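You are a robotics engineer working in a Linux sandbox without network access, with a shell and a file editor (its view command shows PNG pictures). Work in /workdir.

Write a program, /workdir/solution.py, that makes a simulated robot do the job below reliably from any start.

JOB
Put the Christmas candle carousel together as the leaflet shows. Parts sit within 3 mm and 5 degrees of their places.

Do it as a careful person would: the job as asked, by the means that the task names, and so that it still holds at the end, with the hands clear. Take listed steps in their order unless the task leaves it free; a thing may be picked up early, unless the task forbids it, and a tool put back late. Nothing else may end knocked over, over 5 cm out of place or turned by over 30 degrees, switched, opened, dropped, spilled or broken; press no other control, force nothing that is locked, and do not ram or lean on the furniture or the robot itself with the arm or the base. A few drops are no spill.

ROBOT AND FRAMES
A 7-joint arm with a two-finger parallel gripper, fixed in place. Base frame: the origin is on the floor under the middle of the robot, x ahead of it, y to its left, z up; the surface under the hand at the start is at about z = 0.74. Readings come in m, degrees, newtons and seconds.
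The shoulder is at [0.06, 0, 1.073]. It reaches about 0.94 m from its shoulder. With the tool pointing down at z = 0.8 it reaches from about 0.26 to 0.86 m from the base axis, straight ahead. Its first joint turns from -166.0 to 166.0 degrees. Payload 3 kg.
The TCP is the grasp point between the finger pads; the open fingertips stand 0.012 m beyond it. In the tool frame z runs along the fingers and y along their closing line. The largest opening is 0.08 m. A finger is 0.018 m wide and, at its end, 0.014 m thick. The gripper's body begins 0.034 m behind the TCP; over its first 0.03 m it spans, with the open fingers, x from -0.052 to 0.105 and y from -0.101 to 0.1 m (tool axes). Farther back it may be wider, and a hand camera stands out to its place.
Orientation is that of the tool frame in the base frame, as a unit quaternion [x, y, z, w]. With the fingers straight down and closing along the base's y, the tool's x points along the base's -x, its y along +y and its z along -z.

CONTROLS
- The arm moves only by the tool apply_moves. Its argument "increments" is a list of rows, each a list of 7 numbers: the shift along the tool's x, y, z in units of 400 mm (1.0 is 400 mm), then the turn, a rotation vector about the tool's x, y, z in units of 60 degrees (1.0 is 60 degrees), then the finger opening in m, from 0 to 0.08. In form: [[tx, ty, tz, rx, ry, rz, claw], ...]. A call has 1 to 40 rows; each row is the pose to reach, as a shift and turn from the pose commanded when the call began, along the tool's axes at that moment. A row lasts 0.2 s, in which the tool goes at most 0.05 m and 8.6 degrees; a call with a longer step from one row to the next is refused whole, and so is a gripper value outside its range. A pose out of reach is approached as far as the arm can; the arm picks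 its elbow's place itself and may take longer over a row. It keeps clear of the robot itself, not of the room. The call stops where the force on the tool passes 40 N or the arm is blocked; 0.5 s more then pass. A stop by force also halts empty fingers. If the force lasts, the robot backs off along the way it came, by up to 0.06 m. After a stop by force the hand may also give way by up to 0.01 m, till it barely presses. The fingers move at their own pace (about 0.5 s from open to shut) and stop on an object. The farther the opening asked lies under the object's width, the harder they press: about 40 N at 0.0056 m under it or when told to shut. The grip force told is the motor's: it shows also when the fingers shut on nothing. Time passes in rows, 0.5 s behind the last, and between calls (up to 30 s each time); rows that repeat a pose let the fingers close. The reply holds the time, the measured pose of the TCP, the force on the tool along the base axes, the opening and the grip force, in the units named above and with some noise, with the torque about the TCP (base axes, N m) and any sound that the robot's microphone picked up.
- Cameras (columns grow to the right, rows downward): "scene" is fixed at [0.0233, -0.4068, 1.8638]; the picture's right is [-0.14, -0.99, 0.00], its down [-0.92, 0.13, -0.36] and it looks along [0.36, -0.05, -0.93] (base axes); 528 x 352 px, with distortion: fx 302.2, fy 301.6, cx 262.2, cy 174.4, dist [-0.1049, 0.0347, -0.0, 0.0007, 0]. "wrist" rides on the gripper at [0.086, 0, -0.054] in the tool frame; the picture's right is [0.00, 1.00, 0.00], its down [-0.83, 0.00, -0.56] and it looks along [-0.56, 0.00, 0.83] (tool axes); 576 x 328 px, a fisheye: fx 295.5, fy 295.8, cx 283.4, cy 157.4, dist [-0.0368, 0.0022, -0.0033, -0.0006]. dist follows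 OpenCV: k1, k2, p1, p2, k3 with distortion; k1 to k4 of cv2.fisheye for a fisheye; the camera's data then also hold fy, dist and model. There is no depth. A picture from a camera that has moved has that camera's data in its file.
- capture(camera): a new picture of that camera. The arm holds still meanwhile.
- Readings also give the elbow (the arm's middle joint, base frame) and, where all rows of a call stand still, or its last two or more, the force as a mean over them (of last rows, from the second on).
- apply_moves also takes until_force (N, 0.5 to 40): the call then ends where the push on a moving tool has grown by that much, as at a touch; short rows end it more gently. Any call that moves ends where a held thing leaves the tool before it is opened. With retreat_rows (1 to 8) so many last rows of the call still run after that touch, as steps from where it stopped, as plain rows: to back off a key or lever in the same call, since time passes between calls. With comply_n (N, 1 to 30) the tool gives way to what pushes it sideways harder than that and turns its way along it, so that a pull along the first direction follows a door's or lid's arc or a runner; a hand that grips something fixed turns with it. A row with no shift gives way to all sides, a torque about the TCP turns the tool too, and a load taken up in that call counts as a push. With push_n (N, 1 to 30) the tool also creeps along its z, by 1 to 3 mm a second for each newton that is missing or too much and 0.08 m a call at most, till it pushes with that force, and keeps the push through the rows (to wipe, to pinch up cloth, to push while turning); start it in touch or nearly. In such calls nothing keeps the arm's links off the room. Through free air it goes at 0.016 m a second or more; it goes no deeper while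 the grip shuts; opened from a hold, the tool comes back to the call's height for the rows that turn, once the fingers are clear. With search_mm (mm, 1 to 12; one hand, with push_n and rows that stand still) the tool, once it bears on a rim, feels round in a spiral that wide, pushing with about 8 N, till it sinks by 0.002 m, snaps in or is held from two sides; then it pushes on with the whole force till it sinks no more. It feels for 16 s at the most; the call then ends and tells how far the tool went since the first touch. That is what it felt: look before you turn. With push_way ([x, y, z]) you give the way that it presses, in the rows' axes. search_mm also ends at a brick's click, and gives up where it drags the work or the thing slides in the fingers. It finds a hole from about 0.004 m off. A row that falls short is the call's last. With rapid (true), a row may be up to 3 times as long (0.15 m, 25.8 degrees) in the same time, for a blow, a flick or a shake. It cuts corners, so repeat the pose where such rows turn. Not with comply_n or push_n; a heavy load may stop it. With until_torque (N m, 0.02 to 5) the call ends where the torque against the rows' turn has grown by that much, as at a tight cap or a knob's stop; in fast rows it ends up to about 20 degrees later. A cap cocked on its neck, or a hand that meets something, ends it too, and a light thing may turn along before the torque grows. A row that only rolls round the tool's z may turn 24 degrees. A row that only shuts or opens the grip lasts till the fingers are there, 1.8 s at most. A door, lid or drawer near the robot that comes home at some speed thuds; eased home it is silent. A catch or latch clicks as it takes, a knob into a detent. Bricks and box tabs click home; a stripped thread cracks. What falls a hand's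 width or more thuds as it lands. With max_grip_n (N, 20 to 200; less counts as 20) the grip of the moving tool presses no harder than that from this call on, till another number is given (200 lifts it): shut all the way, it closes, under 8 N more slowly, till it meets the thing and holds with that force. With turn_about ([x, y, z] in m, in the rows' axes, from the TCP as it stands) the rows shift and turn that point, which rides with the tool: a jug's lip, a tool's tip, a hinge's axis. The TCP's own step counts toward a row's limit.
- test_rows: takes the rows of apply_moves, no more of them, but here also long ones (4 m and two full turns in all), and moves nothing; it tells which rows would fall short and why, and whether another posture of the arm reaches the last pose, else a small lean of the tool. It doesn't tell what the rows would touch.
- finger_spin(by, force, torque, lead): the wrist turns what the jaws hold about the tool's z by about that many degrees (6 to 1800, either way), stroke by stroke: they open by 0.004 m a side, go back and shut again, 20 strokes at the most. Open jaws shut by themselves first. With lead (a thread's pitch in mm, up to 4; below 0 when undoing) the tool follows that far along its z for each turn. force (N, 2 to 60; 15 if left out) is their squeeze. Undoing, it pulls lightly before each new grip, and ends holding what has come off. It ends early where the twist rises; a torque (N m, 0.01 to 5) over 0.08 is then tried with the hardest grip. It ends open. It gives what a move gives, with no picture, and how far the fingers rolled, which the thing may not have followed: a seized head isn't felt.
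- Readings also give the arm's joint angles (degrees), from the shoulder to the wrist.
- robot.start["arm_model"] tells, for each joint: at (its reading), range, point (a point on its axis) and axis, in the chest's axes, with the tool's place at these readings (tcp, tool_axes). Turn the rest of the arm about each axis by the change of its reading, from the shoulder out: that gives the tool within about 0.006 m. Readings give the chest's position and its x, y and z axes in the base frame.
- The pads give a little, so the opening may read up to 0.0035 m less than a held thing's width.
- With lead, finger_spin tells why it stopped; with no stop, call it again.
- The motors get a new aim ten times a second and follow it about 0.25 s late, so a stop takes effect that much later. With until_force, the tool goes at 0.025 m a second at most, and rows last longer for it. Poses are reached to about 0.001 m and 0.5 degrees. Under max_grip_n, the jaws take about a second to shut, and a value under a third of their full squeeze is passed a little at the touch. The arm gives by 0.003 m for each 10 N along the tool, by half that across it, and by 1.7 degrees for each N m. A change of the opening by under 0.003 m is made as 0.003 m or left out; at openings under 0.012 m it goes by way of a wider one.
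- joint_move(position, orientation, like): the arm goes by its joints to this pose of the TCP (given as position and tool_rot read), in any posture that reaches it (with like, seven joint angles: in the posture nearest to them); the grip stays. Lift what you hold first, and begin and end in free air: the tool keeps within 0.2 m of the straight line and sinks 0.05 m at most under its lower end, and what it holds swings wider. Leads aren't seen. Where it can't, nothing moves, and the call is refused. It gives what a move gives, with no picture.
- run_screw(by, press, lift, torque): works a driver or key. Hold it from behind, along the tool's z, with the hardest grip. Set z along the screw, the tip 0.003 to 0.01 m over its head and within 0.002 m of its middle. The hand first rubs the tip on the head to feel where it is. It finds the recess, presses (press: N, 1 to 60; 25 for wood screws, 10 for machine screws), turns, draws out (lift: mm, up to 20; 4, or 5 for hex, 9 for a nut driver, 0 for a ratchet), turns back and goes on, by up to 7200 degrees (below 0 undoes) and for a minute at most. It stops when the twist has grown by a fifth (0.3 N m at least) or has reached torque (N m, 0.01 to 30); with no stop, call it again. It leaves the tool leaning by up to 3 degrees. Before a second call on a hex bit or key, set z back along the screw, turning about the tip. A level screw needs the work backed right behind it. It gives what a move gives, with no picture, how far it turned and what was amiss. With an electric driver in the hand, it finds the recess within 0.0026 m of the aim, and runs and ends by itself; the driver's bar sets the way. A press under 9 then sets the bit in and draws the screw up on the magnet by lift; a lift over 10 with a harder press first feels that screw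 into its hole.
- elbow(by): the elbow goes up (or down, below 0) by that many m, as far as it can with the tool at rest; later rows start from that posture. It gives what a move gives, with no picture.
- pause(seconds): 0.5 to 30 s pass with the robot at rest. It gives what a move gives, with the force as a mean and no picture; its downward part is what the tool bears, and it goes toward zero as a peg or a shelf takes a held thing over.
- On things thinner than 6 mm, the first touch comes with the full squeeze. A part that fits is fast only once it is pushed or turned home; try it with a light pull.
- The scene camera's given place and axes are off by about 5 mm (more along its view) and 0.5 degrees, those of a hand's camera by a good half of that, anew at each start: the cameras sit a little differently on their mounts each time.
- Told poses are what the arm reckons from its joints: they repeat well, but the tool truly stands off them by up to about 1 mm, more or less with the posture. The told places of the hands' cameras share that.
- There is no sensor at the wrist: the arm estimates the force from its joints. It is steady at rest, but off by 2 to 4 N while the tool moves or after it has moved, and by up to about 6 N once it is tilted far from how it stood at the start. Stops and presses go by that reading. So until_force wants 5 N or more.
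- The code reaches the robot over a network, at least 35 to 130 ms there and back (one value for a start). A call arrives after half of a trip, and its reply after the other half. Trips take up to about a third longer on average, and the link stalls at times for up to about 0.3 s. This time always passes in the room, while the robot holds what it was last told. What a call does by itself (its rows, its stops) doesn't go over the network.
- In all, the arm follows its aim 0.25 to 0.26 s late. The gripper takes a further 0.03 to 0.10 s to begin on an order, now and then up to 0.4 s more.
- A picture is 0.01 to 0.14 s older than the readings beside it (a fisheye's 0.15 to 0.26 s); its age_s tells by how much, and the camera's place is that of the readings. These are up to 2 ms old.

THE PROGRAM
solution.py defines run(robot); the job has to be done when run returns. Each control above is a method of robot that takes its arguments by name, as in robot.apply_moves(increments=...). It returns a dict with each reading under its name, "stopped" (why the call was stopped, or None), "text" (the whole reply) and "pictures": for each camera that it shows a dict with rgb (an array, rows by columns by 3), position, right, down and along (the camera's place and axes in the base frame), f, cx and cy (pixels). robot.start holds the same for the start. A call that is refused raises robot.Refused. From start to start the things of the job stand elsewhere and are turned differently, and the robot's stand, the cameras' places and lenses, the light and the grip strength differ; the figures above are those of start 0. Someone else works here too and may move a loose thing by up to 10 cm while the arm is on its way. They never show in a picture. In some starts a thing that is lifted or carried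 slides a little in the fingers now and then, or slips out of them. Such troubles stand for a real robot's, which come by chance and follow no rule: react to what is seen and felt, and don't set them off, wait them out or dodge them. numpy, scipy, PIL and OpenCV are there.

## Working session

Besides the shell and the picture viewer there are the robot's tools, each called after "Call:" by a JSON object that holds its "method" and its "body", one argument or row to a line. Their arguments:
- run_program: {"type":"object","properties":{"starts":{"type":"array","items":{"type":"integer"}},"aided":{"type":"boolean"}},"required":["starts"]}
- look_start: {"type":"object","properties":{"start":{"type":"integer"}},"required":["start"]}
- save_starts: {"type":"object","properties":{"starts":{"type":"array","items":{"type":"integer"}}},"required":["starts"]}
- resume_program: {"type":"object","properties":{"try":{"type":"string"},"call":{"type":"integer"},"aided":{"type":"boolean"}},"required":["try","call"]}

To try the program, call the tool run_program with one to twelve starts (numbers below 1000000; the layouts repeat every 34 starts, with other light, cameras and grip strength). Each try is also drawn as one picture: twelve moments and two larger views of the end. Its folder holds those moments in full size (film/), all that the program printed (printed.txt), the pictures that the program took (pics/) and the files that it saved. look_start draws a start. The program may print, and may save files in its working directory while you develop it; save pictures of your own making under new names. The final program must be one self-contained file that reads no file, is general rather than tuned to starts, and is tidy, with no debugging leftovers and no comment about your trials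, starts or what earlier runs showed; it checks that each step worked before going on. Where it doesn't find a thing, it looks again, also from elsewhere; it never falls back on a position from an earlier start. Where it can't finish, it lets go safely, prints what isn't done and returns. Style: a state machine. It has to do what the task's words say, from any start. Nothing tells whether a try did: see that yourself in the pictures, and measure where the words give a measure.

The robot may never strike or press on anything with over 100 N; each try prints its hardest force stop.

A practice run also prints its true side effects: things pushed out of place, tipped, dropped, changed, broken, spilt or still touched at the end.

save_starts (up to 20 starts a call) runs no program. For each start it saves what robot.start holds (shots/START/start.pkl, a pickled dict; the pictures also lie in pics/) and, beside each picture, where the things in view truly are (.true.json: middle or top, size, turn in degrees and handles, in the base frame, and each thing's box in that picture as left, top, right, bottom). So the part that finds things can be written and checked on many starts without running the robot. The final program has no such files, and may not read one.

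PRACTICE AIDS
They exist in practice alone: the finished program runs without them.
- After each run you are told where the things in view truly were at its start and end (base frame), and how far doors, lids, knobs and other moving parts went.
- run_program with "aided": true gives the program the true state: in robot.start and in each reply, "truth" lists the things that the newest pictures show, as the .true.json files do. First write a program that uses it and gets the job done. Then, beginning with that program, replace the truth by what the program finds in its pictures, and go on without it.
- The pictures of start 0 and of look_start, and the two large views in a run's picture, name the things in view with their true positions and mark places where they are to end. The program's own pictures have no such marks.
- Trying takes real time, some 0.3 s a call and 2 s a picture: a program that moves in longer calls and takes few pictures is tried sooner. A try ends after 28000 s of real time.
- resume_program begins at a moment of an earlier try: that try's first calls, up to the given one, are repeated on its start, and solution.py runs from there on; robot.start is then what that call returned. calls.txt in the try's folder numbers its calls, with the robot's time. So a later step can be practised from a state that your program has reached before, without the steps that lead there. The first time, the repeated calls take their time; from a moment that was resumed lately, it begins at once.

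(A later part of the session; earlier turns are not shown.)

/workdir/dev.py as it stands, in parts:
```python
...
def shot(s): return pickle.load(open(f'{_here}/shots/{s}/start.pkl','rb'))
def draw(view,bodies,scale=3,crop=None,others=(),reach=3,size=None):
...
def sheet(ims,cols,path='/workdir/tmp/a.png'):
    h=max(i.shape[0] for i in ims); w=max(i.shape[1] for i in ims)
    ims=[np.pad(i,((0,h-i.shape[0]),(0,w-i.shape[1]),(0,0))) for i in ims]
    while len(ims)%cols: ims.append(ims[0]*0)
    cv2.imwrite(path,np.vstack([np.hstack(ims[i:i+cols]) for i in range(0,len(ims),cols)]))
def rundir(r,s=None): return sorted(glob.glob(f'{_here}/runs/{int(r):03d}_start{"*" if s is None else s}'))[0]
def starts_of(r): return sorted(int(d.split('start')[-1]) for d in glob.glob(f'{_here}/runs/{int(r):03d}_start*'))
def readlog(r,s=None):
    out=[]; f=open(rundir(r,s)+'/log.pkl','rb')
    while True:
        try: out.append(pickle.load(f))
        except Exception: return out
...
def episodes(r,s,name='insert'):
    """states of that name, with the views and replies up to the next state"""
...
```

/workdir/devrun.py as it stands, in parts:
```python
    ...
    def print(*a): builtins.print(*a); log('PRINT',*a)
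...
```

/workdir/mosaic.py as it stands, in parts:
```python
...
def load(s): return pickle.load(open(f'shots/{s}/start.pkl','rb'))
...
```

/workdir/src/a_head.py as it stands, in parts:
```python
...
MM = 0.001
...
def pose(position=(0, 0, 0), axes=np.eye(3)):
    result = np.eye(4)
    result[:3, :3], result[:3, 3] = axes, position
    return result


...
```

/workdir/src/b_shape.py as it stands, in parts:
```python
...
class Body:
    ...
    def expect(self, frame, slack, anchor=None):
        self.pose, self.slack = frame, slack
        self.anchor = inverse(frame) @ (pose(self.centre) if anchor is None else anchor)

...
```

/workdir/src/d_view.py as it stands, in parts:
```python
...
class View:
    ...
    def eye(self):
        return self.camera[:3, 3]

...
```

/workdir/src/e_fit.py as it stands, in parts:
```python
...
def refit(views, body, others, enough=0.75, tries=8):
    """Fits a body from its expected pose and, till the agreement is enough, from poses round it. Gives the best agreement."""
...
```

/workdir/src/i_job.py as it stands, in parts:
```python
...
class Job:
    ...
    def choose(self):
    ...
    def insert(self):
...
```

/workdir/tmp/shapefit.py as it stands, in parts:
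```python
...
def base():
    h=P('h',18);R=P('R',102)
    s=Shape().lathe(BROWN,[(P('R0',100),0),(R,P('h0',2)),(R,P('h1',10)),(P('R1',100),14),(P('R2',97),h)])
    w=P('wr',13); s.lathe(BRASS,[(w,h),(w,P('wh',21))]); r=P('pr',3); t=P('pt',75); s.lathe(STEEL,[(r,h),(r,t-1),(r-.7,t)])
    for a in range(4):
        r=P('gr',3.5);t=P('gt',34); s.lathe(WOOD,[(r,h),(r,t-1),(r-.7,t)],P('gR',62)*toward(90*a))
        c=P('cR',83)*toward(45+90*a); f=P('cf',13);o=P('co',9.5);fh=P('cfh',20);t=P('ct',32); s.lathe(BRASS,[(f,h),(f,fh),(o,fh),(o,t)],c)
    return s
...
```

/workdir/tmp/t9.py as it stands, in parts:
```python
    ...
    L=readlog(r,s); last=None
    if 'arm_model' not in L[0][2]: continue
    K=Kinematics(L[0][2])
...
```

```bash
cd /workdir && cat rec.py devtail.py dev.py pv.py nt.sh ed.py; ls runs shots | head -70; ls tmp | head -50
```

```text
class _Rec:
    def __init__(s,robot):
        import pickle,time
        s._r=robot; s.start=robot.start; s.Refused=robot.Refused; s._f=open('log.pkl','wb'); s._p=pickle; s.n=0
        s.note('start',{},robot.start)
    def note(s,name,kw,r):
        if isinstance(r,dict) and r.get('pictures'):
            r=dict(r,pictures={c:{k:x for k,x in p.items() if k!='rgb'} for c,p in r['pictures'].items()})
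        s._p.dump((name,kw,r,s.n),s._f); s._f.flush()
    def __getattr__(s,name):
        def call(**kw):
            s.n+=1
            try: r=getattr(s._r,name)(**kw)
            except s.Refused as e:
                s.note(name,kw,str(e)); raise
            s.note(name,kw,r); return r
        return call

_LOG=[None,None]
def log(*a):
    import time
    def f(x):
        if isinstance(x,np.ndarray): return '['+' '.join(f'{v:.3f}' if np.abs(x).max()<1.2 and 0.7<x.ravel()[-1] and x.size==3 else f'{v:.0f}' if x.size==7 else f'{v:.2f}' for v in x.ravel())+']'
        return f'{x:.2f}' if isinstance(x,(float,np.floating)) else str(x)
    s=' '.join(map(f,a))
    if _LOG[0] is None: print(s); return
    _LOG[0].write(f'{_LOG[1].n} {s}\n'); _LOG[0].flush()
"""dev helpers: load the source modules into one namespace"""
import glob,os,json,sys,pickle,re,time
_here=os.path.dirname(os.path.abspath(__file__))
for _f in sorted(glob.glob(_here+'/src/[a-y]_*.py')): exec(compile(open(_f).read(),_f,'exec'))
np.set_printoptions(precision=4,suppress=True,linewidth=170)
def loadpic(path):
    p=json.load(open(path[:-4]+'.json')); p['rgb']=cv2.imread(path)[:,:,::-1].copy(); return p
def shot(s): return pickle.load(open(f'{_here}/shots/{s}/start.pkl','rb'))
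def draw(view,bodies,scale=3,crop=None,others=(),reach=3,size=None):
    pts=[];
    for b in bodies:
        o=[x for x in list(bodies)+list(others) if x is not b]
        e=match_edges(view,b,o,reach); pts.append((view.project(place(b.pose,e.points)),e.found))
    allp=np.vstack([p for p,_ in pts]+[np.zeros((0,2))])
    if crop=='auto' and len(allp):
        lo=allp.min(0)-8; hi=allp.max(0)+8; c=(lo+hi)/2; r=(hi-lo).max()/2; lo=c-r; scale=size/(2*r); wh=(size,size)
    elif crop=='auto': lo=np.zeros(2); scale=size/view.size[0]; wh=(size,size)
    elif crop is None: lo=np.zeros(2); wh=tuple((view.size*scale).astype(int))
    else: lo=np.array(crop[:2],float); wh=(int((crop[2]-crop[0])*scale),int((crop[3]-crop[1])*scale))
    im=cv2.warpAffine(np.ascontiguousarray(view.rgb[:,:,::-1]).astype('u1'),np.array([[scale,0,-lo[0]*scale],[0,scale,-lo[1]*scale]]),wh,flags=cv2.INTER_CUBIC)
    for p,f in pts:
        for q,w in zip((p-lo)*scale,f):
            cv2.circle(im,tuple((q*16).astype(int)),16 if scale>1.6 else 4,(255,255,0) if w>0.3 else (255,0,255),-1,cv2.LINE_AA,4)
    return im
def sheet(ims,cols,path='/workdir/tmp/a.png'):
    h=max(i.shape[0] for i in ims); w=max(i.shape[1] for i in ims)
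    ims=[np.pad(i,((0,h-i.shape[0]),(0,w-i.shape[1]),(0,0))) for i in ims]
    while len(ims)%cols: ims.append(ims[0]*0)
    cv2.imwrite(path,np.vstack([np.hstack(ims[i:i+cols]) for i in range(0,len(ims),cols)]))
def rundir(r,s=None): return sorted(glob.glob(f'{_here}/runs/{int(r):03d}_start{"*" if s is None else s}'))[0]
def starts_of(r): return sorted(int(d.split('start')[-1]) for d in glob.glob(f'{_here}/runs/{int(r):03d}_start*'))
def readlog(r,s=None):
    out=[]; f=open(rundir(r,s)+'/log.pkl','rb')
    while True:
        try: out.append(pickle.load(f))
        except Exception: return out
NOMINAL = pose((0.0862,0,-0.0546), turn(Y,-34.22) @ turn(Z,90))
def runviews(r,s=None,mount=NOMINAL):
    d=rundir(r,s); files=sorted(glob.glob(d+'/pics/*_wrist.png'),key=lambda f:int(os.path.basename(f).split('_')[0])); out=[]; last=None
    for it in readlog(r,s):
        rep=it[2]
        if isinstance(rep,dict) and 'position' in rep: last=rep
        if isinstance(rep,dict) and rep.get('pictures',{}).get('wrist') is not None:
            p=dict(rep['pictures']['wrist']); p['rgb']=cv2.imread(files[len(out)])[:,:,::-1]
            T=pose(last['position'],Rotation.from_quat(last['tool_rot']).as_matrix())
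            v=View(p,T@mount,T,last['width']); v.call=it[3] if len(it)>3 else 0; out.append(v)
    return out
exec(open(_here+'/devtail.py').read())
def state(r,s,call):
    f=[x for x in sorted(glob.glob(rundir(r,s)+'/states/*.pkl')) if int(os.path.basename(x)[:4])<=call][-1]
    d=pickle.load(open(f,'rb')); d['B']=[Body(n,SHAPES[n],p) for n,p in d['bodies']]; d['file']=f; return d
def episodes(r,s,name='insert'):
    """states of that name, with the views and replies up to the next state"""
    fs=sorted(glob.glob(rundir(r,s)+'/states/*.pkl')); calls=sorted({int(os.path.basename(f)[:4]) for f in fs})+[99999]; L=readlog(r,s); out=[]
    V=runviews(r,s)
    for f in fs:
        if not f.endswith(name+'.pkl'): continue
        c=int(os.path.basename(f)[:4]); e=calls[calls.index(c)+1]
        d=pickle.load(open(f,'rb')); d['B']=[Body(n,SHAPES[n],p) for n,p in d['bodies']]; d['call']=c
        d['V']=[v for v in V if c<v.call<=e]; d['L']=[it for it in L if c<it[3]<=e]; d['prev']=[v for v in V if v.call<=c][-2:]
        for v in d['V']+d['prev']: v.camera=v.tool@d['d']['mount']; v.table=d['d']['table']; v.hand=[Body('hand',fingers_shape(v.opening,1.5),v.tool)]
        out.append(d)
    return out
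def toolof(r): return pose(r['position'],Rotation.from_quat(r['tool_rot']).as_matrix())
"""python3 pv.py RUN START scale cols crop(x0,y0,x1,y1|-) calls..."""
from dev import *
r,s,scale,cols=sys.argv[1],sys.argv[2],float(sys.argv[3]),int(sys.argv[4])
crop=None if sys.argv[5]=='-' else list(map(int,sys.argv[5].split(',')))
vs={v.call:v for v in runviews(r,s)}
ims=[]
for c in map(int,sys.argv[6:]):
    im=draw(vs[c],[],scale,crop); cv2.putText(im,str(c),(3,14),0,0.5,(0,255,255),1); ims.append(im)
sheet(ims,cols)
#!/bin/bash
# nt.sh RUN START from to
awk -v a=${3:-0} -v b=${4:-99999} '$1>=a && $1<=b' runs/$(printf %03d $1)_start$2/notes.txt | sed -e 's/stopped in row \([0-9]*\): the force on the tool changed.*got/STOP\1/' -e 's/ \[\]$//' -e 's/ None//' | cut -c1-170
def sub(f,a,b):
    f='/workdir/src/'+f if '/' not in f else f
    s=open(f).read(); assert s.count(a)>=1,('missing',f,a); assert s.count(a)==1,('ambiguous',f,a); open(f,'w').write(s.replace(a,b,1))
def cut(f,a,b,new):
    """replace from marker a up to (not including) marker b"""
    f='/workdir/src/'+f if '/' not in f else f
    s=open(f).read(); assert s.count(a)==1,(s.count(a),a); i=s.index(a); j=len(s) if b is None else s.index(b,i+1); open(f,'w').write(s[:i]+new+s[j:])
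runs:
002_start1
004_start0
005_start2
006_start2
007_start2
008_start2
009_start2
010_start0
010_start2
010_start25
011_start0
011_start1
011_start15
011_start2
011_start25
011_start3
011_start5
011_start8
012_start2
012_start8
013_start1
013_start25
013_start3
013_start4
013_start5
013_start8
014_start3

shots:
0
1
10
11
12
13
14
15
16
17
18
19
2
20
21
22
23
24
25
26
27
28
29
3
30
31
32
33
4
5
6
7
8
9
a.png
b.png
cal11_0.pkl
cal11_1.pkl
cal11_15.pkl
cal11_2.pkl
cal11_25.pkl
cal11_3.pkl
cal11_5.pkl
cal11_8.pkl
e1.py
e2.py
e3.py
e4.py
e5.py
exp1.py
hand.py
m.png
m1.png
mount.py
par.pkl
prof.py
prof2.py
shapefit.py
t1.py
t10.py
t11.py
t12.py
t13.py
t14.py
t2.py
t3.py
t4.py
t5.py
t6.py
t7.py
t8.py
t9.py
tri.py
world11_0.pkl
world11_1.pkl
world11_15.pkl
world11_2.pkl
world11_25.pkl
world11_3.pkl
world11_5.pkl
world11_8.pkl
```

View /workdir/start0/pics/000_scene.png

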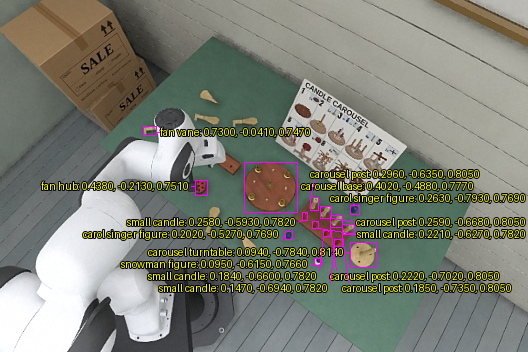

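```bash
cd /workdir && ls runs/013_start8 runs/013_start8/film | head -40; bash nt.sh 12 8 0 200
```

```text
runs/013_start8:
calls.txt
film
film.png
log.pkl
notes.txt
pics
printed.txt
solution.py
states

runs/013_start8/film:
00_0s.png
01_17s.png
02_40s.png
03_82s.png
04_100s.png
05_132s.png
06_156s.png
07_199s.png
08_234s.png
09_276s.png
10_342s.png
11_399s.png
37 survey 24 [84.14 -0.32 -55.21] 0.83
37 prices [8.25 7.63 7.23 7.80]
37 PLAN turntable [0.407 -0.239 0.817] 7.32 [0.00 0.00 122.00] lean -0.00 roll 0.00 [-34 3 -0 152 -0 25 -18] [-3 0 0 151 0 29 19]
43 locate turntable [0.86 -0.68 0.03] [0.16 -0.15 4.32] 0.05
43 PRINT pick: the turntable is not where it was
52 prices [8.25 7.63 7.23 7.80]
52 PLAN turntable [0.443 -0.283 0.817] 7.30 [0.00 0.00 122.00] lean -0.00 roll 0.00 [-36 10 -0 142 -0 28 -20] [-3 0 0 151 0 29 19]
57 locate turntable [-0.39 0.47 -0.58] [0.05 0.01 0.11] 0.94
60 locate turntable [-0.02 0.09 0.17] [-0.01 -0.05 0.13] 0.89
61 grasp 15.30 [0.19 0.12 -0.41] [0.26 0.02 -0.10] [0.34 1.38 1.42]
62 lift 15.30 [0.20 0.20 -3.20]
66 hold [-0.27 1.22 -0.80] [0.33 0.29 -0.23] 0.94 foot [0.34 0.52 -0.80]
66 locate base [0.03 0.61 -0.73] [-0.35 0.08 -0.03] 0.84
67 miss [-0.46 -0.00 -0.01] [2.40 0.20 0.50]
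69 hold [-0.08 0.01 -0.10] [-0.04 0.05 0.09] 0.94 foot [0.03 0.09 -0.10]
69 locate base [-0.01 0.07 0.20] [-0.05 -0.17 -0.06] 0.75
70 miss [0.14 -0.08 -0.21] [0.50 0.10 0.00]
71 down [0.54 -0.38 0.29] [-0.20 1.10 2.30] STOP29
72 press [0.94 -0.18 0.19] [-1.80 0.20 18.20]
74 hold [-0.13 0.00 0.09] [0.15 0.68 0.07] 0.88 foot [1.30 -0.32 0.07]
74 held [1.17 -0.23 0.10] [-1.72 0.18 18.16]
78 locate turntable [0.18 -0.07 -0.21] [0.17 0.24 -0.28] 0.93
78 locate base [-0.17 0.04 -0.09] [0.13 0.10 -0.05] 0.81
78 seated [0.05 0.09 -0.12] [0.02 0.15 -0.23]
78 PLAN singer [0.425 -0.479 0.772] 1.91 [0.00 0.00 44.00] lean 40.00 roll 0.00 [-54 58 1 69 2 93 -176] [-4 32 1 113 2 75 -177]
85 locate singer [0.71 -4.27 -0.53] [0.51 -0.04 -0.18] 0.92
88 locate singer [-0.58 0.80 -0.57] [-0.18 -0.16 -0.32] 0.76
89 grasp 16.60 [-0.084 -0.002 0.822] [0.30 0.04 0.47] [0.78 -1.04 2.76]
90 lift 16.60 [1.00 -0.10 0.20]
96 hold [-0.23 1.51 0.31] [0.45 -0.18 -0.79] 0.45 foot [-0.34 0.85 0.40]
96 locate turntable [-0.14 -1.92 -1.31] [0.29 -0.85 -0.01] 0.63
97 miss [0.13 0.19 0.04] [0.40 -2.40 2.00]
99 hold [0.10 -0.14 -0.28] [-0.12 0.24 0.04] 0.55 foot [0.24 -0.05 -0.40]
99 locate turntable [2.45 -0.45 0.36] [0.07 0.62 -0.22] 0.54
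100 miss [-0.08 0.53 -0.13] [-1.00 -0.70 0.50]
101 down [1.02 0.33 0.17] [-0.10 -0.60 2.20] STOP8
102 press [0.82 0.23 0.07] [-1.70 -1.30 2.20] STOP5
104 hold [1.45 -0.01 -0.65] [-0.09 -2.57 -0.10] 0.38 foot [-0.12 -0.00 0.58]
104 held [2.55 -0.08 -0.30] [-1.47 -1.33 1.70]
108 locate singer [0.98 0.37 0.44] [0.16 0.59 -2.30] 0.82
108 locate turntable [0.38 -0.23 -0.13] [-0.00 -0.04 0.34] 0.64
108 seated [0.41 0.40 0.54] [0.39 0.51 -2.64]
108 PLAN singer [0.398 -0.346 0.772] 2.42 [0.00 0.00 44.00] lean 40.00 roll 0.00 [-45 39 -0 106 -1 75 -180] [-6 13 -7 149 92 38 -152]
114 locate singer [1.55 -3.50 -0.34] [0.64 -0.01 -0.31] 0.92
117 locate singer [-0.74 0.56 -0.54] [-0.25 0.00 -2.50] 0.69
118 grasp 16.90 [-0.225 0.188 1.139] [1.56 0.15 1.86] [0.33 -1.19 1.24]
119 lift 16.90 [-0.80 -0.10 -1.10]
124 hold [0.60 1.29 0.37] [-0.27 -2.17 -0.43] 0.44 foot [-0.74 1.24 1.41]
124 locate turntable [-4.95 0.15 0.16] [-0.54 -0.05 0.18] 0.90
125 miss [-0.05 0.28 -0.60] [-0.80 0.80 0.70]
127 hold [5.26 0.06 -1.73] [-0.67 -13.60 0.14] 0.42 foot [-4.03 0.58 3.69]
127 locate turntable [-0.16 0.08 -0.19] [0.08 -0.02 -0.01] 0.71
128 miss [-0.22 -1.74 0.85] [-2.80 0.20 2.50]
129 down [-0.72 -1.74 12.65] [-1.10 -2.10 0.70] STOP4
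130 search [-0.22 1.06 8.75] [-1.62 -1.46 7.23]
131 press [1.18 0.96 6.95] [1.50 0.80 0.90] STOP6
133 hold [-1.92 -1.27 -1.87] [-3.70 -8.63 1.77] 0.78 foot [-8.26 2.03 0.96]
133 held [2.55 2.28 9.67] [0.64 -0.65 -0.08]
137 locate singer [0.77 4.56 2.55] [9.47 -6.34 -0.15] 0.51
137 locate turntable [6.11 7.99 1.03] [-0.06 0.09 5.63] 0.75
137 seated [-4.11 -3.56 2.05] [8.06 8.16 -5.80]
137 PLAN snowman [0.571 -0.400 0.769] 3.20 [0.00 0.00 38.00] lean 40.00 roll 0.00 [-47 65 5 58 15 92 -153] [89 47 -63 156 4 2 91]
144 locate snowman [-0.46 -2.56 -1.41] [0.00 -0.36 1.70] 0.79
147 locate snowman [0.07 -0.49 0.28] [0.20 -0.00 -1.10] 0.70
148 grasp 19.00 [0.23 -0.14 -0.66] [0.913 -0.323 0.804] [0.480 0.540 0.830]
149 lift 19.00 [2.00 -0.60 0.10]
157 hold [0.19 1.22 -0.08] [-3.21 0.83 -4.59] 0.43 foot [0.59 0.84 -0.42]
157 locate turntable [5.61 -2.20 0.01] [2.24 1.82 6.90] 0.54
158 miss [0.05 -0.49 -0.11] [-1.30 0.90 0.40]
160 hold [0.01 -0.09 -0.09] [2.11 -1.22 2.63] 0.50 foot [-0.64 -0.01 0.47]
160 locate turntable [0.82 -1.64 -0.26] [2.25 0.95 0.14] 0.50
161 miss [0.26 0.16 0.03] [0.10 -0.20 0.10]
162 down [0.06 0.06 7.13] [-1.30 0.60 1.20] STOP5
163 search [5.86 -5.34 6.23] [-2.23 3.46 8.32] stopped in row 6: it sank and bears again, or is held from two sides; the commanded pose is now the measured one
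164 press [6.16 -5.64 6.03] [-0.60 2.10 2.50] STOP5
166 hold [-1.36 -0.66 1.65] [-2.47 10.74 2.26] 0.53 foot [3.47 1.53 -3.48]
166 held [6.88 -7.69 5.86] [-0.92 2.10 2.67]
170 locate snowman [1.28 0.05 0.35] [0.04 0.83 0.20] 0.01
170 locate turntable [1.03 -1.58 -0.23] [0.07 -0.00 -2.75] 0.45
170 seated [1.32 -1.09 0.44] [-0.19 -1.04 2.87]
170 PLAN post [0.619 -0.337 0.808] 0.05 [0.00 0.00 97.00] lean -0.00 roll 0.00 [-31 35 -0 104 -0 42 31] [3 11 -0 142 -0 28 -20]
171 PRINT pick: the arm finds no clear way
183 PLAN post [0.620 -0.337 0.807] 0.05 [0.00 0.00 97.00] lean -0.00 roll 0.00 [-31 35 -0 103 -0 41 25] [3 11 -0 142 -0 28 -20]
188 locate post [0.149 0.873 0.746] [0.07 0.15 -0.05] 0.93
191 locate post [-0.10 0.18 0.12] [0.14 0.12 -0.83] 0.90
192 grasp 17.40 [0.48 0.16 -0.06] [-0.011 0.110 1.090] [0.35 1.81 0.83]
193 lift 17.40 [0.60 -0.10 -0.30]
198 hold [0.24 1.25 -0.20] [0.15 -0.19 0.02] 0.83 foot [-0.08 0.99 -0.20]
198 locate base [6.09 5.52 0.07] [-0.21 -0.24 -0.06] 0.78
199 miss [-0.05 -0.29 -0.11] [-0.700 0.500 0.900]
```

View /workdir/runs/012_start8/film.png

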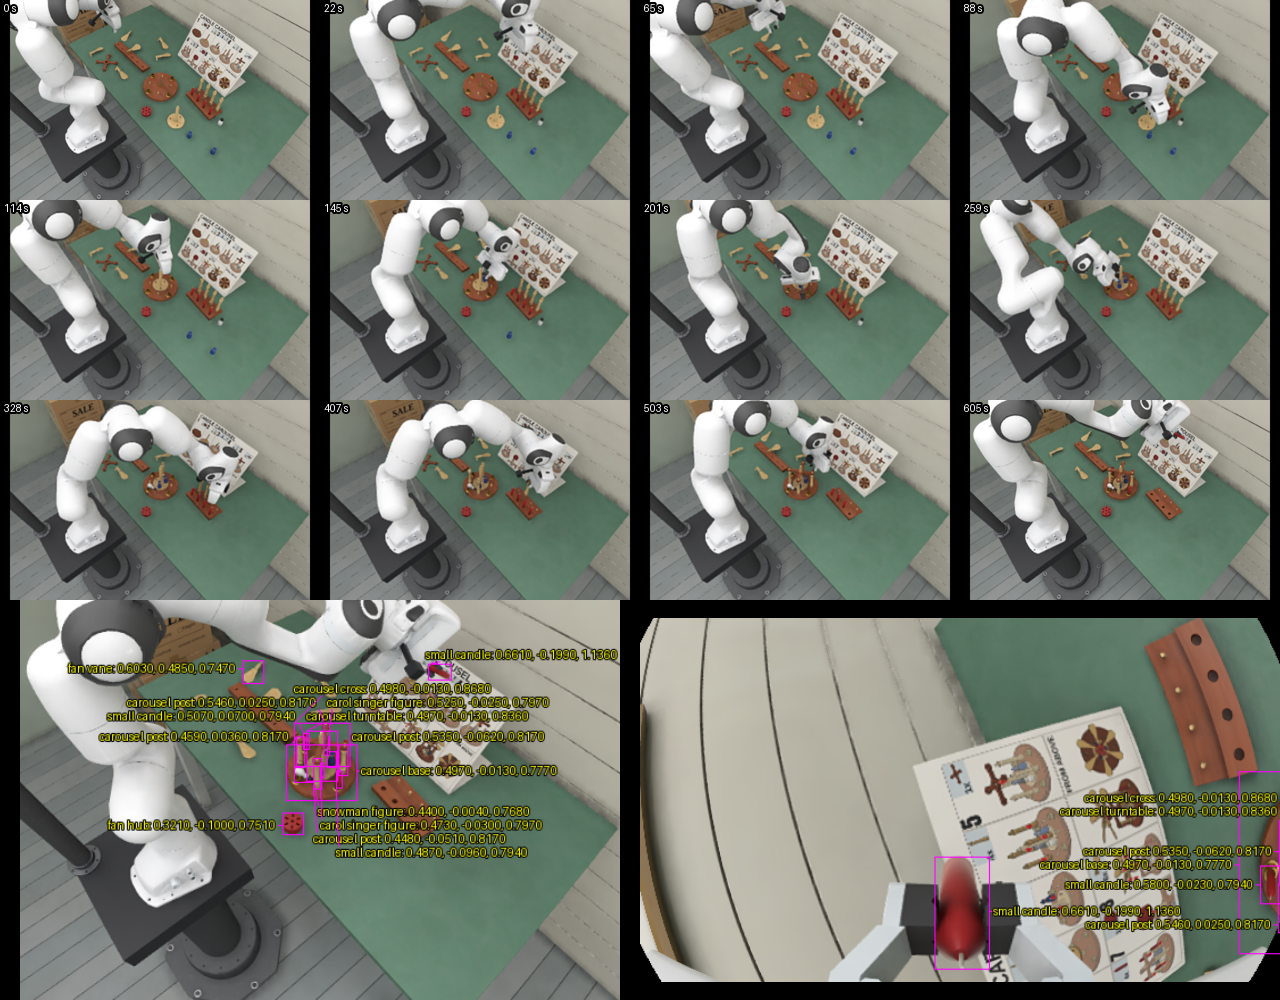

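```bash
cd /workdir && bash nt.sh 12 8 199 420 | grep -v -e miss -e lift
```

```text
201 hold [-0.11 0.01 0.06] [0.02 0.08 0.01] 0.92 foot [0.03 -0.02 0.05]
201 locate base [0.02 0.05 0.20] [0.03 0.03 0.03] 0.78
203 down [0.31 -0.19 -0.06] [0.50 1.30 2.90] STOP11
204 press [0.91 -0.19 0.04] [2.30 1.90 2.60] STOP4
206 hold [-0.18 0.04 0.01] [-0.23 1.25 0.01] 0.92 foot [1.92 0.42 -0.03]
206 held [0.56 0.42 -0.07] [2.41 0.47 2.04]
210 locate post [-0.68 -0.38 0.04] [0.03 0.28 -0.01] 0.94
210 locate base [-0.15 0.48 -0.25] [-0.32 -0.07 -0.12] 0.81
210 seated [-0.93 0.62 0.43] [0.46 -0.19 0.12]
210 PLAN post [0.625 -0.287 0.808] 0.10 [0.00 0.00 97.00] lean -0.00 roll 0.00 [-27 32 -0 108 -0 40 38] [6 1 -0 157 -2 22 14]
216 locate post [0.95 0.52 0.12] [0.08 0.00 -0.03] 0.87
219 locate post [0.16 -0.23 -0.58] [0.24 0.09 -1.38] 0.88
220 grasp 16.90 [-0.39 0.34 0.65] [-0.22 0.19 1.28] [1.11 1.61 0.98]
226 hold [0.46 1.28 -0.28] [0.41 -0.09 -0.02] 0.68 foot [0.30 0.59 -0.28]
226 locate base [0.46 -0.31 0.20] [0.55 0.33 0.18] 0.76
229 hold [0.77 0.02 -0.23] [0.05 -0.35 -0.03] 0.68 foot [0.17 -0.06 -0.23]
229 locate base [0.14 0.11 0.04] [0.14 0.07 0.04] 0.73
231 down [0.36 0.03 -0.19] [1.00 0.60 2.00] STOP11
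232 press [1.16 -0.27 -0.19] [1.60 -0.50 0.20] STOP4
234 hold [1.79 -0.18 -1.01] [-0.25 -0.12 -0.08] 0.69 foot [1.59 0.26 -1.01]
234 held [-1.128 0.474 0.729] [1.07 0.22 0.53]
238 locate post [-0.812 0.248 0.763] [-0.22 -0.66 -0.00] 0.72
238 locate base [0.28 -0.24 0.36] [-0.01 -0.09 0.01] 0.73
238 seated [0.09 0.50 0.48] [-0.60 -0.02 -0.01]
238 PLAN post [0.638 -0.188 0.808] 0.10 [0.00 0.00 97.00] lean -0.00 roll 0.00 [-18 29 -0 115 0 37 40] [-7 -0 -0 158 0 22 -75]
244 locate post [0.44 0.77 0.49] [-0.31 0.06 0.08] 0.93
247 locate post [0.43 -0.43 -1.08] [0.28 0.19 -1.51] 0.89
248 grasp 16.90 [-0.63 0.42 1.59] [0.17 0.23 1.43] [1.40 1.00 1.21]
254 hold [1.29 1.33 -0.69] [0.43 -0.41 -0.03] 0.43 foot [0.59 0.59 -0.70]
254 locate base [-0.49 -1.32 -0.40] [-0.03 -0.20 0.07] 0.75
257 hold [0.83 -0.01 -0.47] [-0.05 -0.37 -0.04] 0.58 foot [0.20 0.07 -0.47]
257 locate base [-0.14 0.33 0.06] [-0.08 0.09 -0.00] 0.74
259 down [0.64 0.09 0.61] [1.50 0.40 1.30] STOP11
260 press [1.14 -0.41 -0.19] [-1.10 0.80 18.30]
262 hold [-0.47 -0.06 -0.68] [-0.99 0.45 0.02] 0.67 foot [0.29 1.63 -0.71]
262 held [1.37 0.01 0.49] [-0.97 0.85 18.71]
266 locate post [-0.37 -0.71 0.57] [0.17 -0.33 0.00] 0.66
266 locate base [0.18 -0.01 0.04] [-0.03 -0.06 0.02] 0.78
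266 seated [-0.25 0.49 0.56] [-0.34 0.00 -0.02]
266 PLAN post [0.632 -0.238 0.808] 0.22 [0.00 0.00 97.00] lean -15.00 roll 0.00 [-23 37 0 98 1 61 4] [-9 16 1 131 4 48 10]
272 locate post [0.55 0.56 0.47] [-0.02 -0.01 0.00] 0.87
275 locate post [0.09 0.06 -0.46] [0.10 0.18 -1.86] 0.90
276 grasp 16.90 [-0.18 0.48 0.54] [-0.58 0.20 1.81] [0.16 0.80 2.62]
282 hold [0.18 1.33 0.09] [0.27 0.07 0.07] 0.93 foot [0.29 0.85 0.12]
282 locate base [1.02 0.77 -0.17] [0.11 0.30 -0.04] 0.81
285 hold [0.05 -0.01 -0.06] [-0.03 0.06 -0.01] 0.93 foot [0.14 0.03 -0.04]
285 locate base [0.27 0.14 0.10] [-0.04 0.00 0.04] 0.78
287 down [0.18 -0.31 0.01] [-0.20 -0.10 2.50] STOP11
288 press [1.38 -0.41 -0.29] [-3.20 1.40 20.60]
290 hold [-0.01 -0.01 -0.08] [0.24 1.25 0.07] 0.91 foot [2.06 -0.44 0.44]
290 held [1.50 -0.42 -0.21] [-3.08 1.40 20.50]
294 locate post [-0.56 0.43 -0.26] [-0.16 -0.05 0.01] 0.93
294 locate base [0.16 0.35 -0.18] [0.00 -0.01 0.02] 0.80
294 seated [-0.69 -0.00 -0.08] [-0.17 -0.02 -0.01]
294 PLAN cross [0.356 0.354 0.747] 0.49 [38.00 0.00 14.00] lean -0.00 roll 0.00 [50 29 -0 135 -0 16 7] [2 -1 -0 153 -0 28 -125]
301 locate cross [-0.79 0.69 0.15] [-0.05 0.04 -0.00] 0.89
304 locate cross [-0.04 0.06 0.02] [0.11 0.08 0.08] 0.85
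305 grasp 13.00 [-0.00 0.28 -0.08] [-0.09 -0.03 -0.10] [-0.10 0.06 -0.07]
311 hold [-0.01 1.24 -0.11] [-0.13 -0.03 -0.39] 0.73 foot [-0.02 1.01 -0.09]
311 locate base [-0.28 -1.61 0.03] [-0.10 -0.07 0.09] 0.82
314 hold [0.03 0.02 0.01] [0.07 -0.03 0.08] 0.74 foot [0.02 0.05 0.03]
314 locate base [-0.26 -0.01 0.13] [-0.04 0.03 -0.08] 0.77
316 down [0.84 -0.14 0.04] [-0.40 0.60 0.60] STOP10
317 press [1.34 -0.44 -0.06] [-1.100 1.000 0.800] STOP5
319 hold [0.01 0.13 -0.08] [0.34 -0.32 0.31] 0.66 foot [-0.08 0.25 0.14]
319 held [0.05 -0.32 0.02] [0.56 0.73 1.92]
323 locate cross [-0.22 -0.37 -0.20] [0.08 -0.18 -0.04] 0.74
323 locate base [-0.09 -0.01 0.03] [-0.13 -0.08 0.12] 0.83
323 seated [-0.43 0.32 -0.23] [-0.20 -0.10 -0.16]
323 PLAN candle [0.564 -0.330 0.784] 0.78 [0.00 0.00 55.00] lean 15.00 roll 0.00 [-37 38 3 104 8 51 -153] [-3 26 0 121 1 48 -176]
329 locate candle [-0.16 -2.34 0.80] [0.30 -0.25 0.08] 0.86
332 locate candle [-0.11 -0.23 0.24] [0.24 0.15 0.28] 0.84
333 grasp 14.00 [0.28 0.42 0.15] [0.08 -0.40 -0.33] [-0.17 0.00 1.68]
339 hold [1.33 1.52 -1.10] [1.15 0.43 -0.28] 0.22 foot [1.73 0.38 -1.22]
339 locate base [1.11 -0.14 0.10] [0.49 -0.12 -0.22] 0.75
342 hold [-0.34 0.06 0.09] [-0.25 -2.13 0.22] 0.24 foot [-2.29 0.35 0.64]
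342 locate base [0.04 -0.15 -0.22] [0.10 0.09 -0.06] 0.71
344 down [0.05 -0.27 -1.35] [-0.70 1.10 3.60]
345 press [2.05 -0.17 -1.45] [-2.60 1.60 17.80]
347 hold [-0.69 0.17 -0.30] [0.22 -0.16 -0.02] 0.31 foot [-0.84 -0.04 -0.26]
347 held [1.54 -0.36 -1.00] [-2.47 1.48 17.60]
351 locate candle [-0.31 -0.08 -2.07] [0.31 0.57 0.16] 0.35
351 locate base [0.22 -0.11 -0.29] [-0.10 -0.20 0.06] 0.70
351 seated [-0.66 0.72 -2.07] [0.79 0.36 0.10]
351 PLAN candle [0.570 -0.280 0.783] 0.86 [0.00 0.00 55.00] lean 15.00 roll 0.00 [-34 35 3 110 10 48 -151] [-22 14 8 145 31 26 -126]
357 locate candle [-0.25 -2.71 1.64] [0.08 -0.14 -0.02] 0.86
360 locate candle [-0.06 0.10 0.02] [0.21 0.19 0.23] 0.85
361 grasp 14.00 [0.172 -0.228 0.774] [-0.09 -0.29 0.06] [0.710 0.160 0.830]
367 hold [2.19 1.24 -0.67] [0.54 -3.55 -0.16] 0.55 foot [-1.18 0.70 0.10]
367 locate base [-2.34 -0.20 -0.29] [-0.25 0.13 -0.03] 0.80
370 hold [0.12 0.32 -0.65] [0.58 0.28 -0.09] 0.73 foot [0.38 -0.25 -0.71]
370 locate base [0.05 -0.07 0.17] [-0.09 -0.01 -0.03] 0.81
372 down [0.72 -0.04 -0.82] [-2.50 1.10 6.60]
373 press [1.22 -0.44 -1.02] [-5.10 2.30 24.30]
375 hold [-0.91 -0.24 0.50] [-1.92 0.17 0.41] 0.67 foot [-0.76 1.65 0.41]
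375 held [1.88 0.31 -1.33] [-4.52 1.97 23.64]
379 locate candle [0.18 -0.89 -0.14] [2.04 -0.67 0.01] 0.78
379 locate base [0.29 0.19 0.34] [0.16 0.15 0.01] 0.80
379 seated [0.26 0.28 -0.25] [2.05 -0.05 0.00]
379 PLAN candle [0.576 -0.231 0.783] 1.23 [0.00 0.00 55.00] lean 15.00 roll 0.00 [-30 33 4 114 12 46 -148] [73 30 -55 142 23 29 97]
385 locate candle [-0.56 -2.10 1.18] [-0.02 0.33 0.40] 0.86
388 locate candle [-0.08 -0.01 -0.02] [0.10 0.01 1.29] 0.83
389 grasp 14.00 [0.27 0.13 0.28] [-0.42 -0.04 -1.36] [0.54 1.36 1.22]
397 hold [1.43 1.21 -0.28] [0.11 -1.91 -0.02] 0.49 foot [-0.35 1.10 0.17]
397 locate base [2.09 2.06 -0.03] [0.28 0.07 0.22] 0.65
400 hold [0.19 0.08 0.12] [0.14 -0.29 -0.02] 0.47 foot [-0.08 -0.05 0.19]
400 locate base [-0.09 -1.01 -0.10] [-0.00 -0.09 0.15] 0.56
402 down [0.41 0.30 -1.73] [-0.20 0.00 3.80]
403 press [1.11 0.30 -2.03] [0.10 2.10 1.50] STOP4
405 hold [0.20 -0.03 -0.87] [0.79 -0.99 -0.21] 0.52 foot [-0.73 -0.83 -0.63]
405 held [0.71 0.17 -1.12] [0.90 2.57 0.86]
409 locate candle [0.46 -0.02 -0.08] [0.01 0.23 0.01] 0.00
409 locate base [-2.57 -3.36 -1.04] [0.03 -0.44 -0.88] 0.28
409 seated [-0.98 -3.61 0.84] [0.103 -0.663 0.884]
409 PLAN candle [0.583 -0.181 0.784] 2.66 [0.00 0.00 55.00] lean -30.00 roll 0.00 [-19 40 0 99 1 71 1] [-19 6 14 157 -141 15 -24]
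417 locate candle [-0.346 0.712 0.785] [-0.01 0.02 -0.01] 0.63
420 locate candle [-0.228 0.214 1.096] [-0.29 -0.02 -3.37] 0.68
```

```bash
cd /workdir && cat > tmp/t15.py <<'E'
import sys; sys.path.insert(0,'/workdir')
from dev import *
seen={}
for r in (12,13,14):
  for s in starts_of(r):
    for it in readlog(r,s):
        rep=it[2]
        if isinstance(rep,str): seen.setdefault(re.sub(r'[-\d.]+','#',rep)[:60],rep)
        elif rep.get('stopped'): seen.setdefault(re.sub(r'[-\d.]+','#',rep['stopped']),rep['stopped'])
for v in seen.values(): print(v)
st=shot(0); print(st['arm_model']['range'], st['arm_model']['axis'])
L=readlog(13,8); print(L[60][2]['text']); print(list(L[60][2].keys()))
E
python3 tmp/t15.py; cat tmp/t7.py
```

```text
stopped in row 29: the force on the tool changed by as much as was asked; the commanded pose now lies on the row's line, as far along as the tool got
it found no way there; nothing moved
stopped in row 6: it sank and bears again, or is held from two sides; the commanded pose is now the measured one
stopped in row 1: the force on the tool passed its limit at 40 N (the readings are from after the stop); the commanded pose is now the measured one
[[-164.0, 164.0], [-99.0, 99.0], [-164.0, 164.0], [6.0, 174.0], [-164.0, 164.0], [-33.0, 179.0], [-209.0, 119.0]] [[0.0, 0.0, 1.0], [-0.2112, 0.9774, 0.0], [-0.3376, -0.0729, 0.9385], [0.5225, 0.8147, 0.2513], [0.7284, -0.2734, -0.6283], [0.3514, 0.9362, 0.0], [-0.0008, 0.0004, -1.0]]
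taken
['stopped', 'text', 'taken', 'pictures']
import sys; sys.path.insert(0,'/workdir')
from dev import *
r=11
for s in (2,25):
    D,B=pickle.load(open(f'tmp/cal{r}_{s}.pkl','rb')); B=[Body(n,SHAPES[n],p) for n,p in pickle.load(open(f'tmp/world{r}_{s}.pkl','rb'))]
    class R: start=shot(s)
    j=Job(R); j.bodies=B; j.table=table_top(runviews(r,s)[1:9])
    while True:
        t=time.time()
        if j.choose() is None: break
        p=j.plan; pick=p.part.pose@p.grip.before; p.part.pose=j.named(j.step.carrier)[0].pose@p.goal; j.seated[p.seat]=p.part
        print('   ',round(time.time()-t,1),route(j.kinematics,Relief([b for b in B if b is not p.part],j.table),[pick,p.part.pose@p.grip.after],[p.pick_joints,p.goal_joints],place(inverse(p.grip.after),p.part.shape.points))[0][0][2,3].round(2),end=' ')
```

```bash
cd /workdir && cat > tmp/t16.py <<'E'
import sys; sys.path.insert(0,'/workdir')
from dev import *
E=episodes(12,8)
ims=[]
for d in E[-4:]:
    for v in d['V']: print(v.call, v.cloth, end=' | ')
    print()
d=[d for d in E if any(v.call==409 for v in d['V'])][0]
v=d['V'][-1]; B=d['B']; base=[b for b in B if b.name=='base'][0]; part=B[d['plan'][0]]
part.pose=base.pose@d['plan'][4]
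ims.append(draw(v,[base,part],1.4,others=B))
base.expect(base.pose,(4,4,1,.2,.2,4)); p0=base.pose; print(refit([v],base,B), (base.pose-p0)[:3,3]/MM)
part.pose=base.pose@d['plan'][4]; part.expect(part.pose,(2,2,2,2,2,4)); print(refit([v],part,B))
ims.append(draw(v,[base,part],1.4,others=B))
sheet(ims,2)
E
python3 tmp/t16.py
```

```text
339 [-0.228   0.1252  4.7561] | 342 [-0.2284  0.1277  4.594 ] | 347 [-0.2283  0.1301  4.6617] | 351 [-0.2282  0.1261  4.7257] | 
367 [-0.2591  0.1423  4.6638] | 370 [-0.2584  0.1405  4.6723] | 375 [-0.259   0.1403  4.6913] | 379 [-0.2578  0.1409  4.7055] | 
397 [-0.2469  0.1363  4.7192] | 400 [-0.2449  0.1413  4.7017] | 405 [-0.2453  0.1473  4.643 ] | 409 [-0.2464  0.1364  4.7459] | 

0.5574804726160156 [2.7148 2.583  0.8541]
0.6185956320604001
```

View /workdir/tmp/a.png

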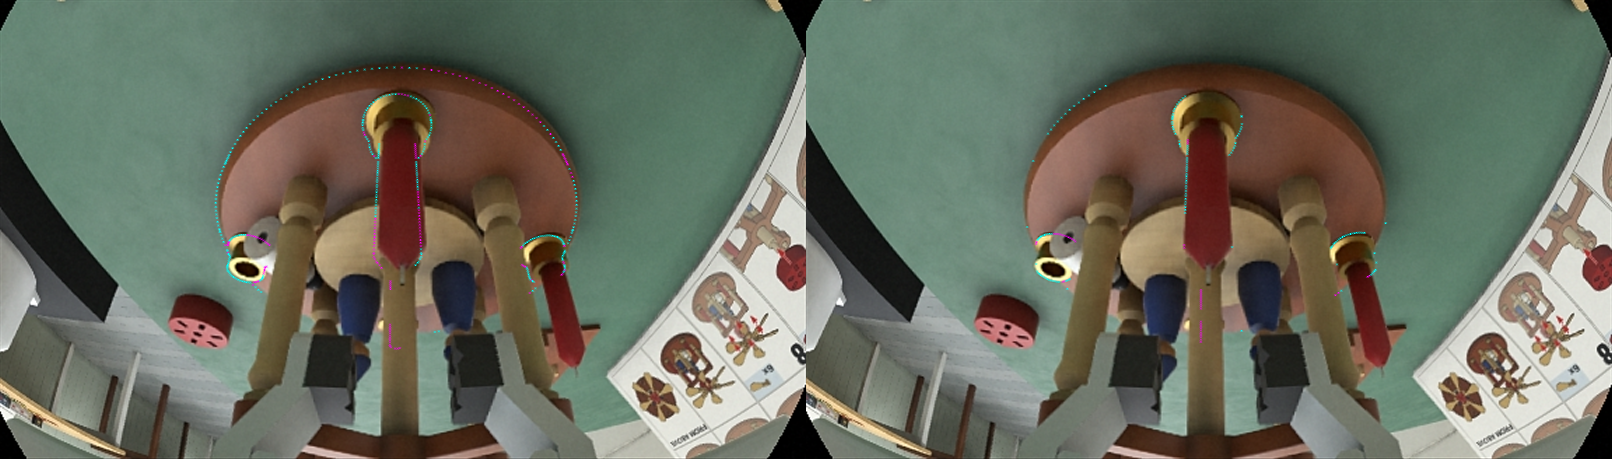

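```bash
cd /workdir && cat > tmp/t16.py <<'E'
import sys; sys.path.insert(0,'/workdir')
from dev import *
for r,s,n in ((12,8,'base'),(13,8,'hub'),(13,3,'hub')):
  for f in sorted(glob.glob(rundir(r,s)+'/states/*choose.pkl')):
    d=pickle.load(open(f,'rb')); p=[p for k,p in d['bodies'] if k==n][0][:3,:3]; print(os.path.basename(f)[:4],'%.0e'%np.abs(p.T@p-np.eye(3)).max(),end='  ')
  print()
E
python3 tmp/t16.py
```

```text
0037 7e-16  0052 7e-16  0078 2e-14  0108 2e-14  0137 2e-14  0170 2e-14  0183 2e-14  0210 4e-13  0238 1e-11  0266 3e-10  0294 9e-09  0323 2e-07  0351 6e-06  0379 2e-04  0409 5e-03  
0037 9e-16  0064 9e-16  0091 8e-13  0117 2e-11  0133 2e-11  0160 6e-10  0188 2e-08  0215 4e-07  0244 1e-05  0274 3e-04  
0036 7e-16  0061 7e-16  0088 2e-12  0114 4e-11  0140 1e-09  0169 3e-08  0200 9e-07  
```

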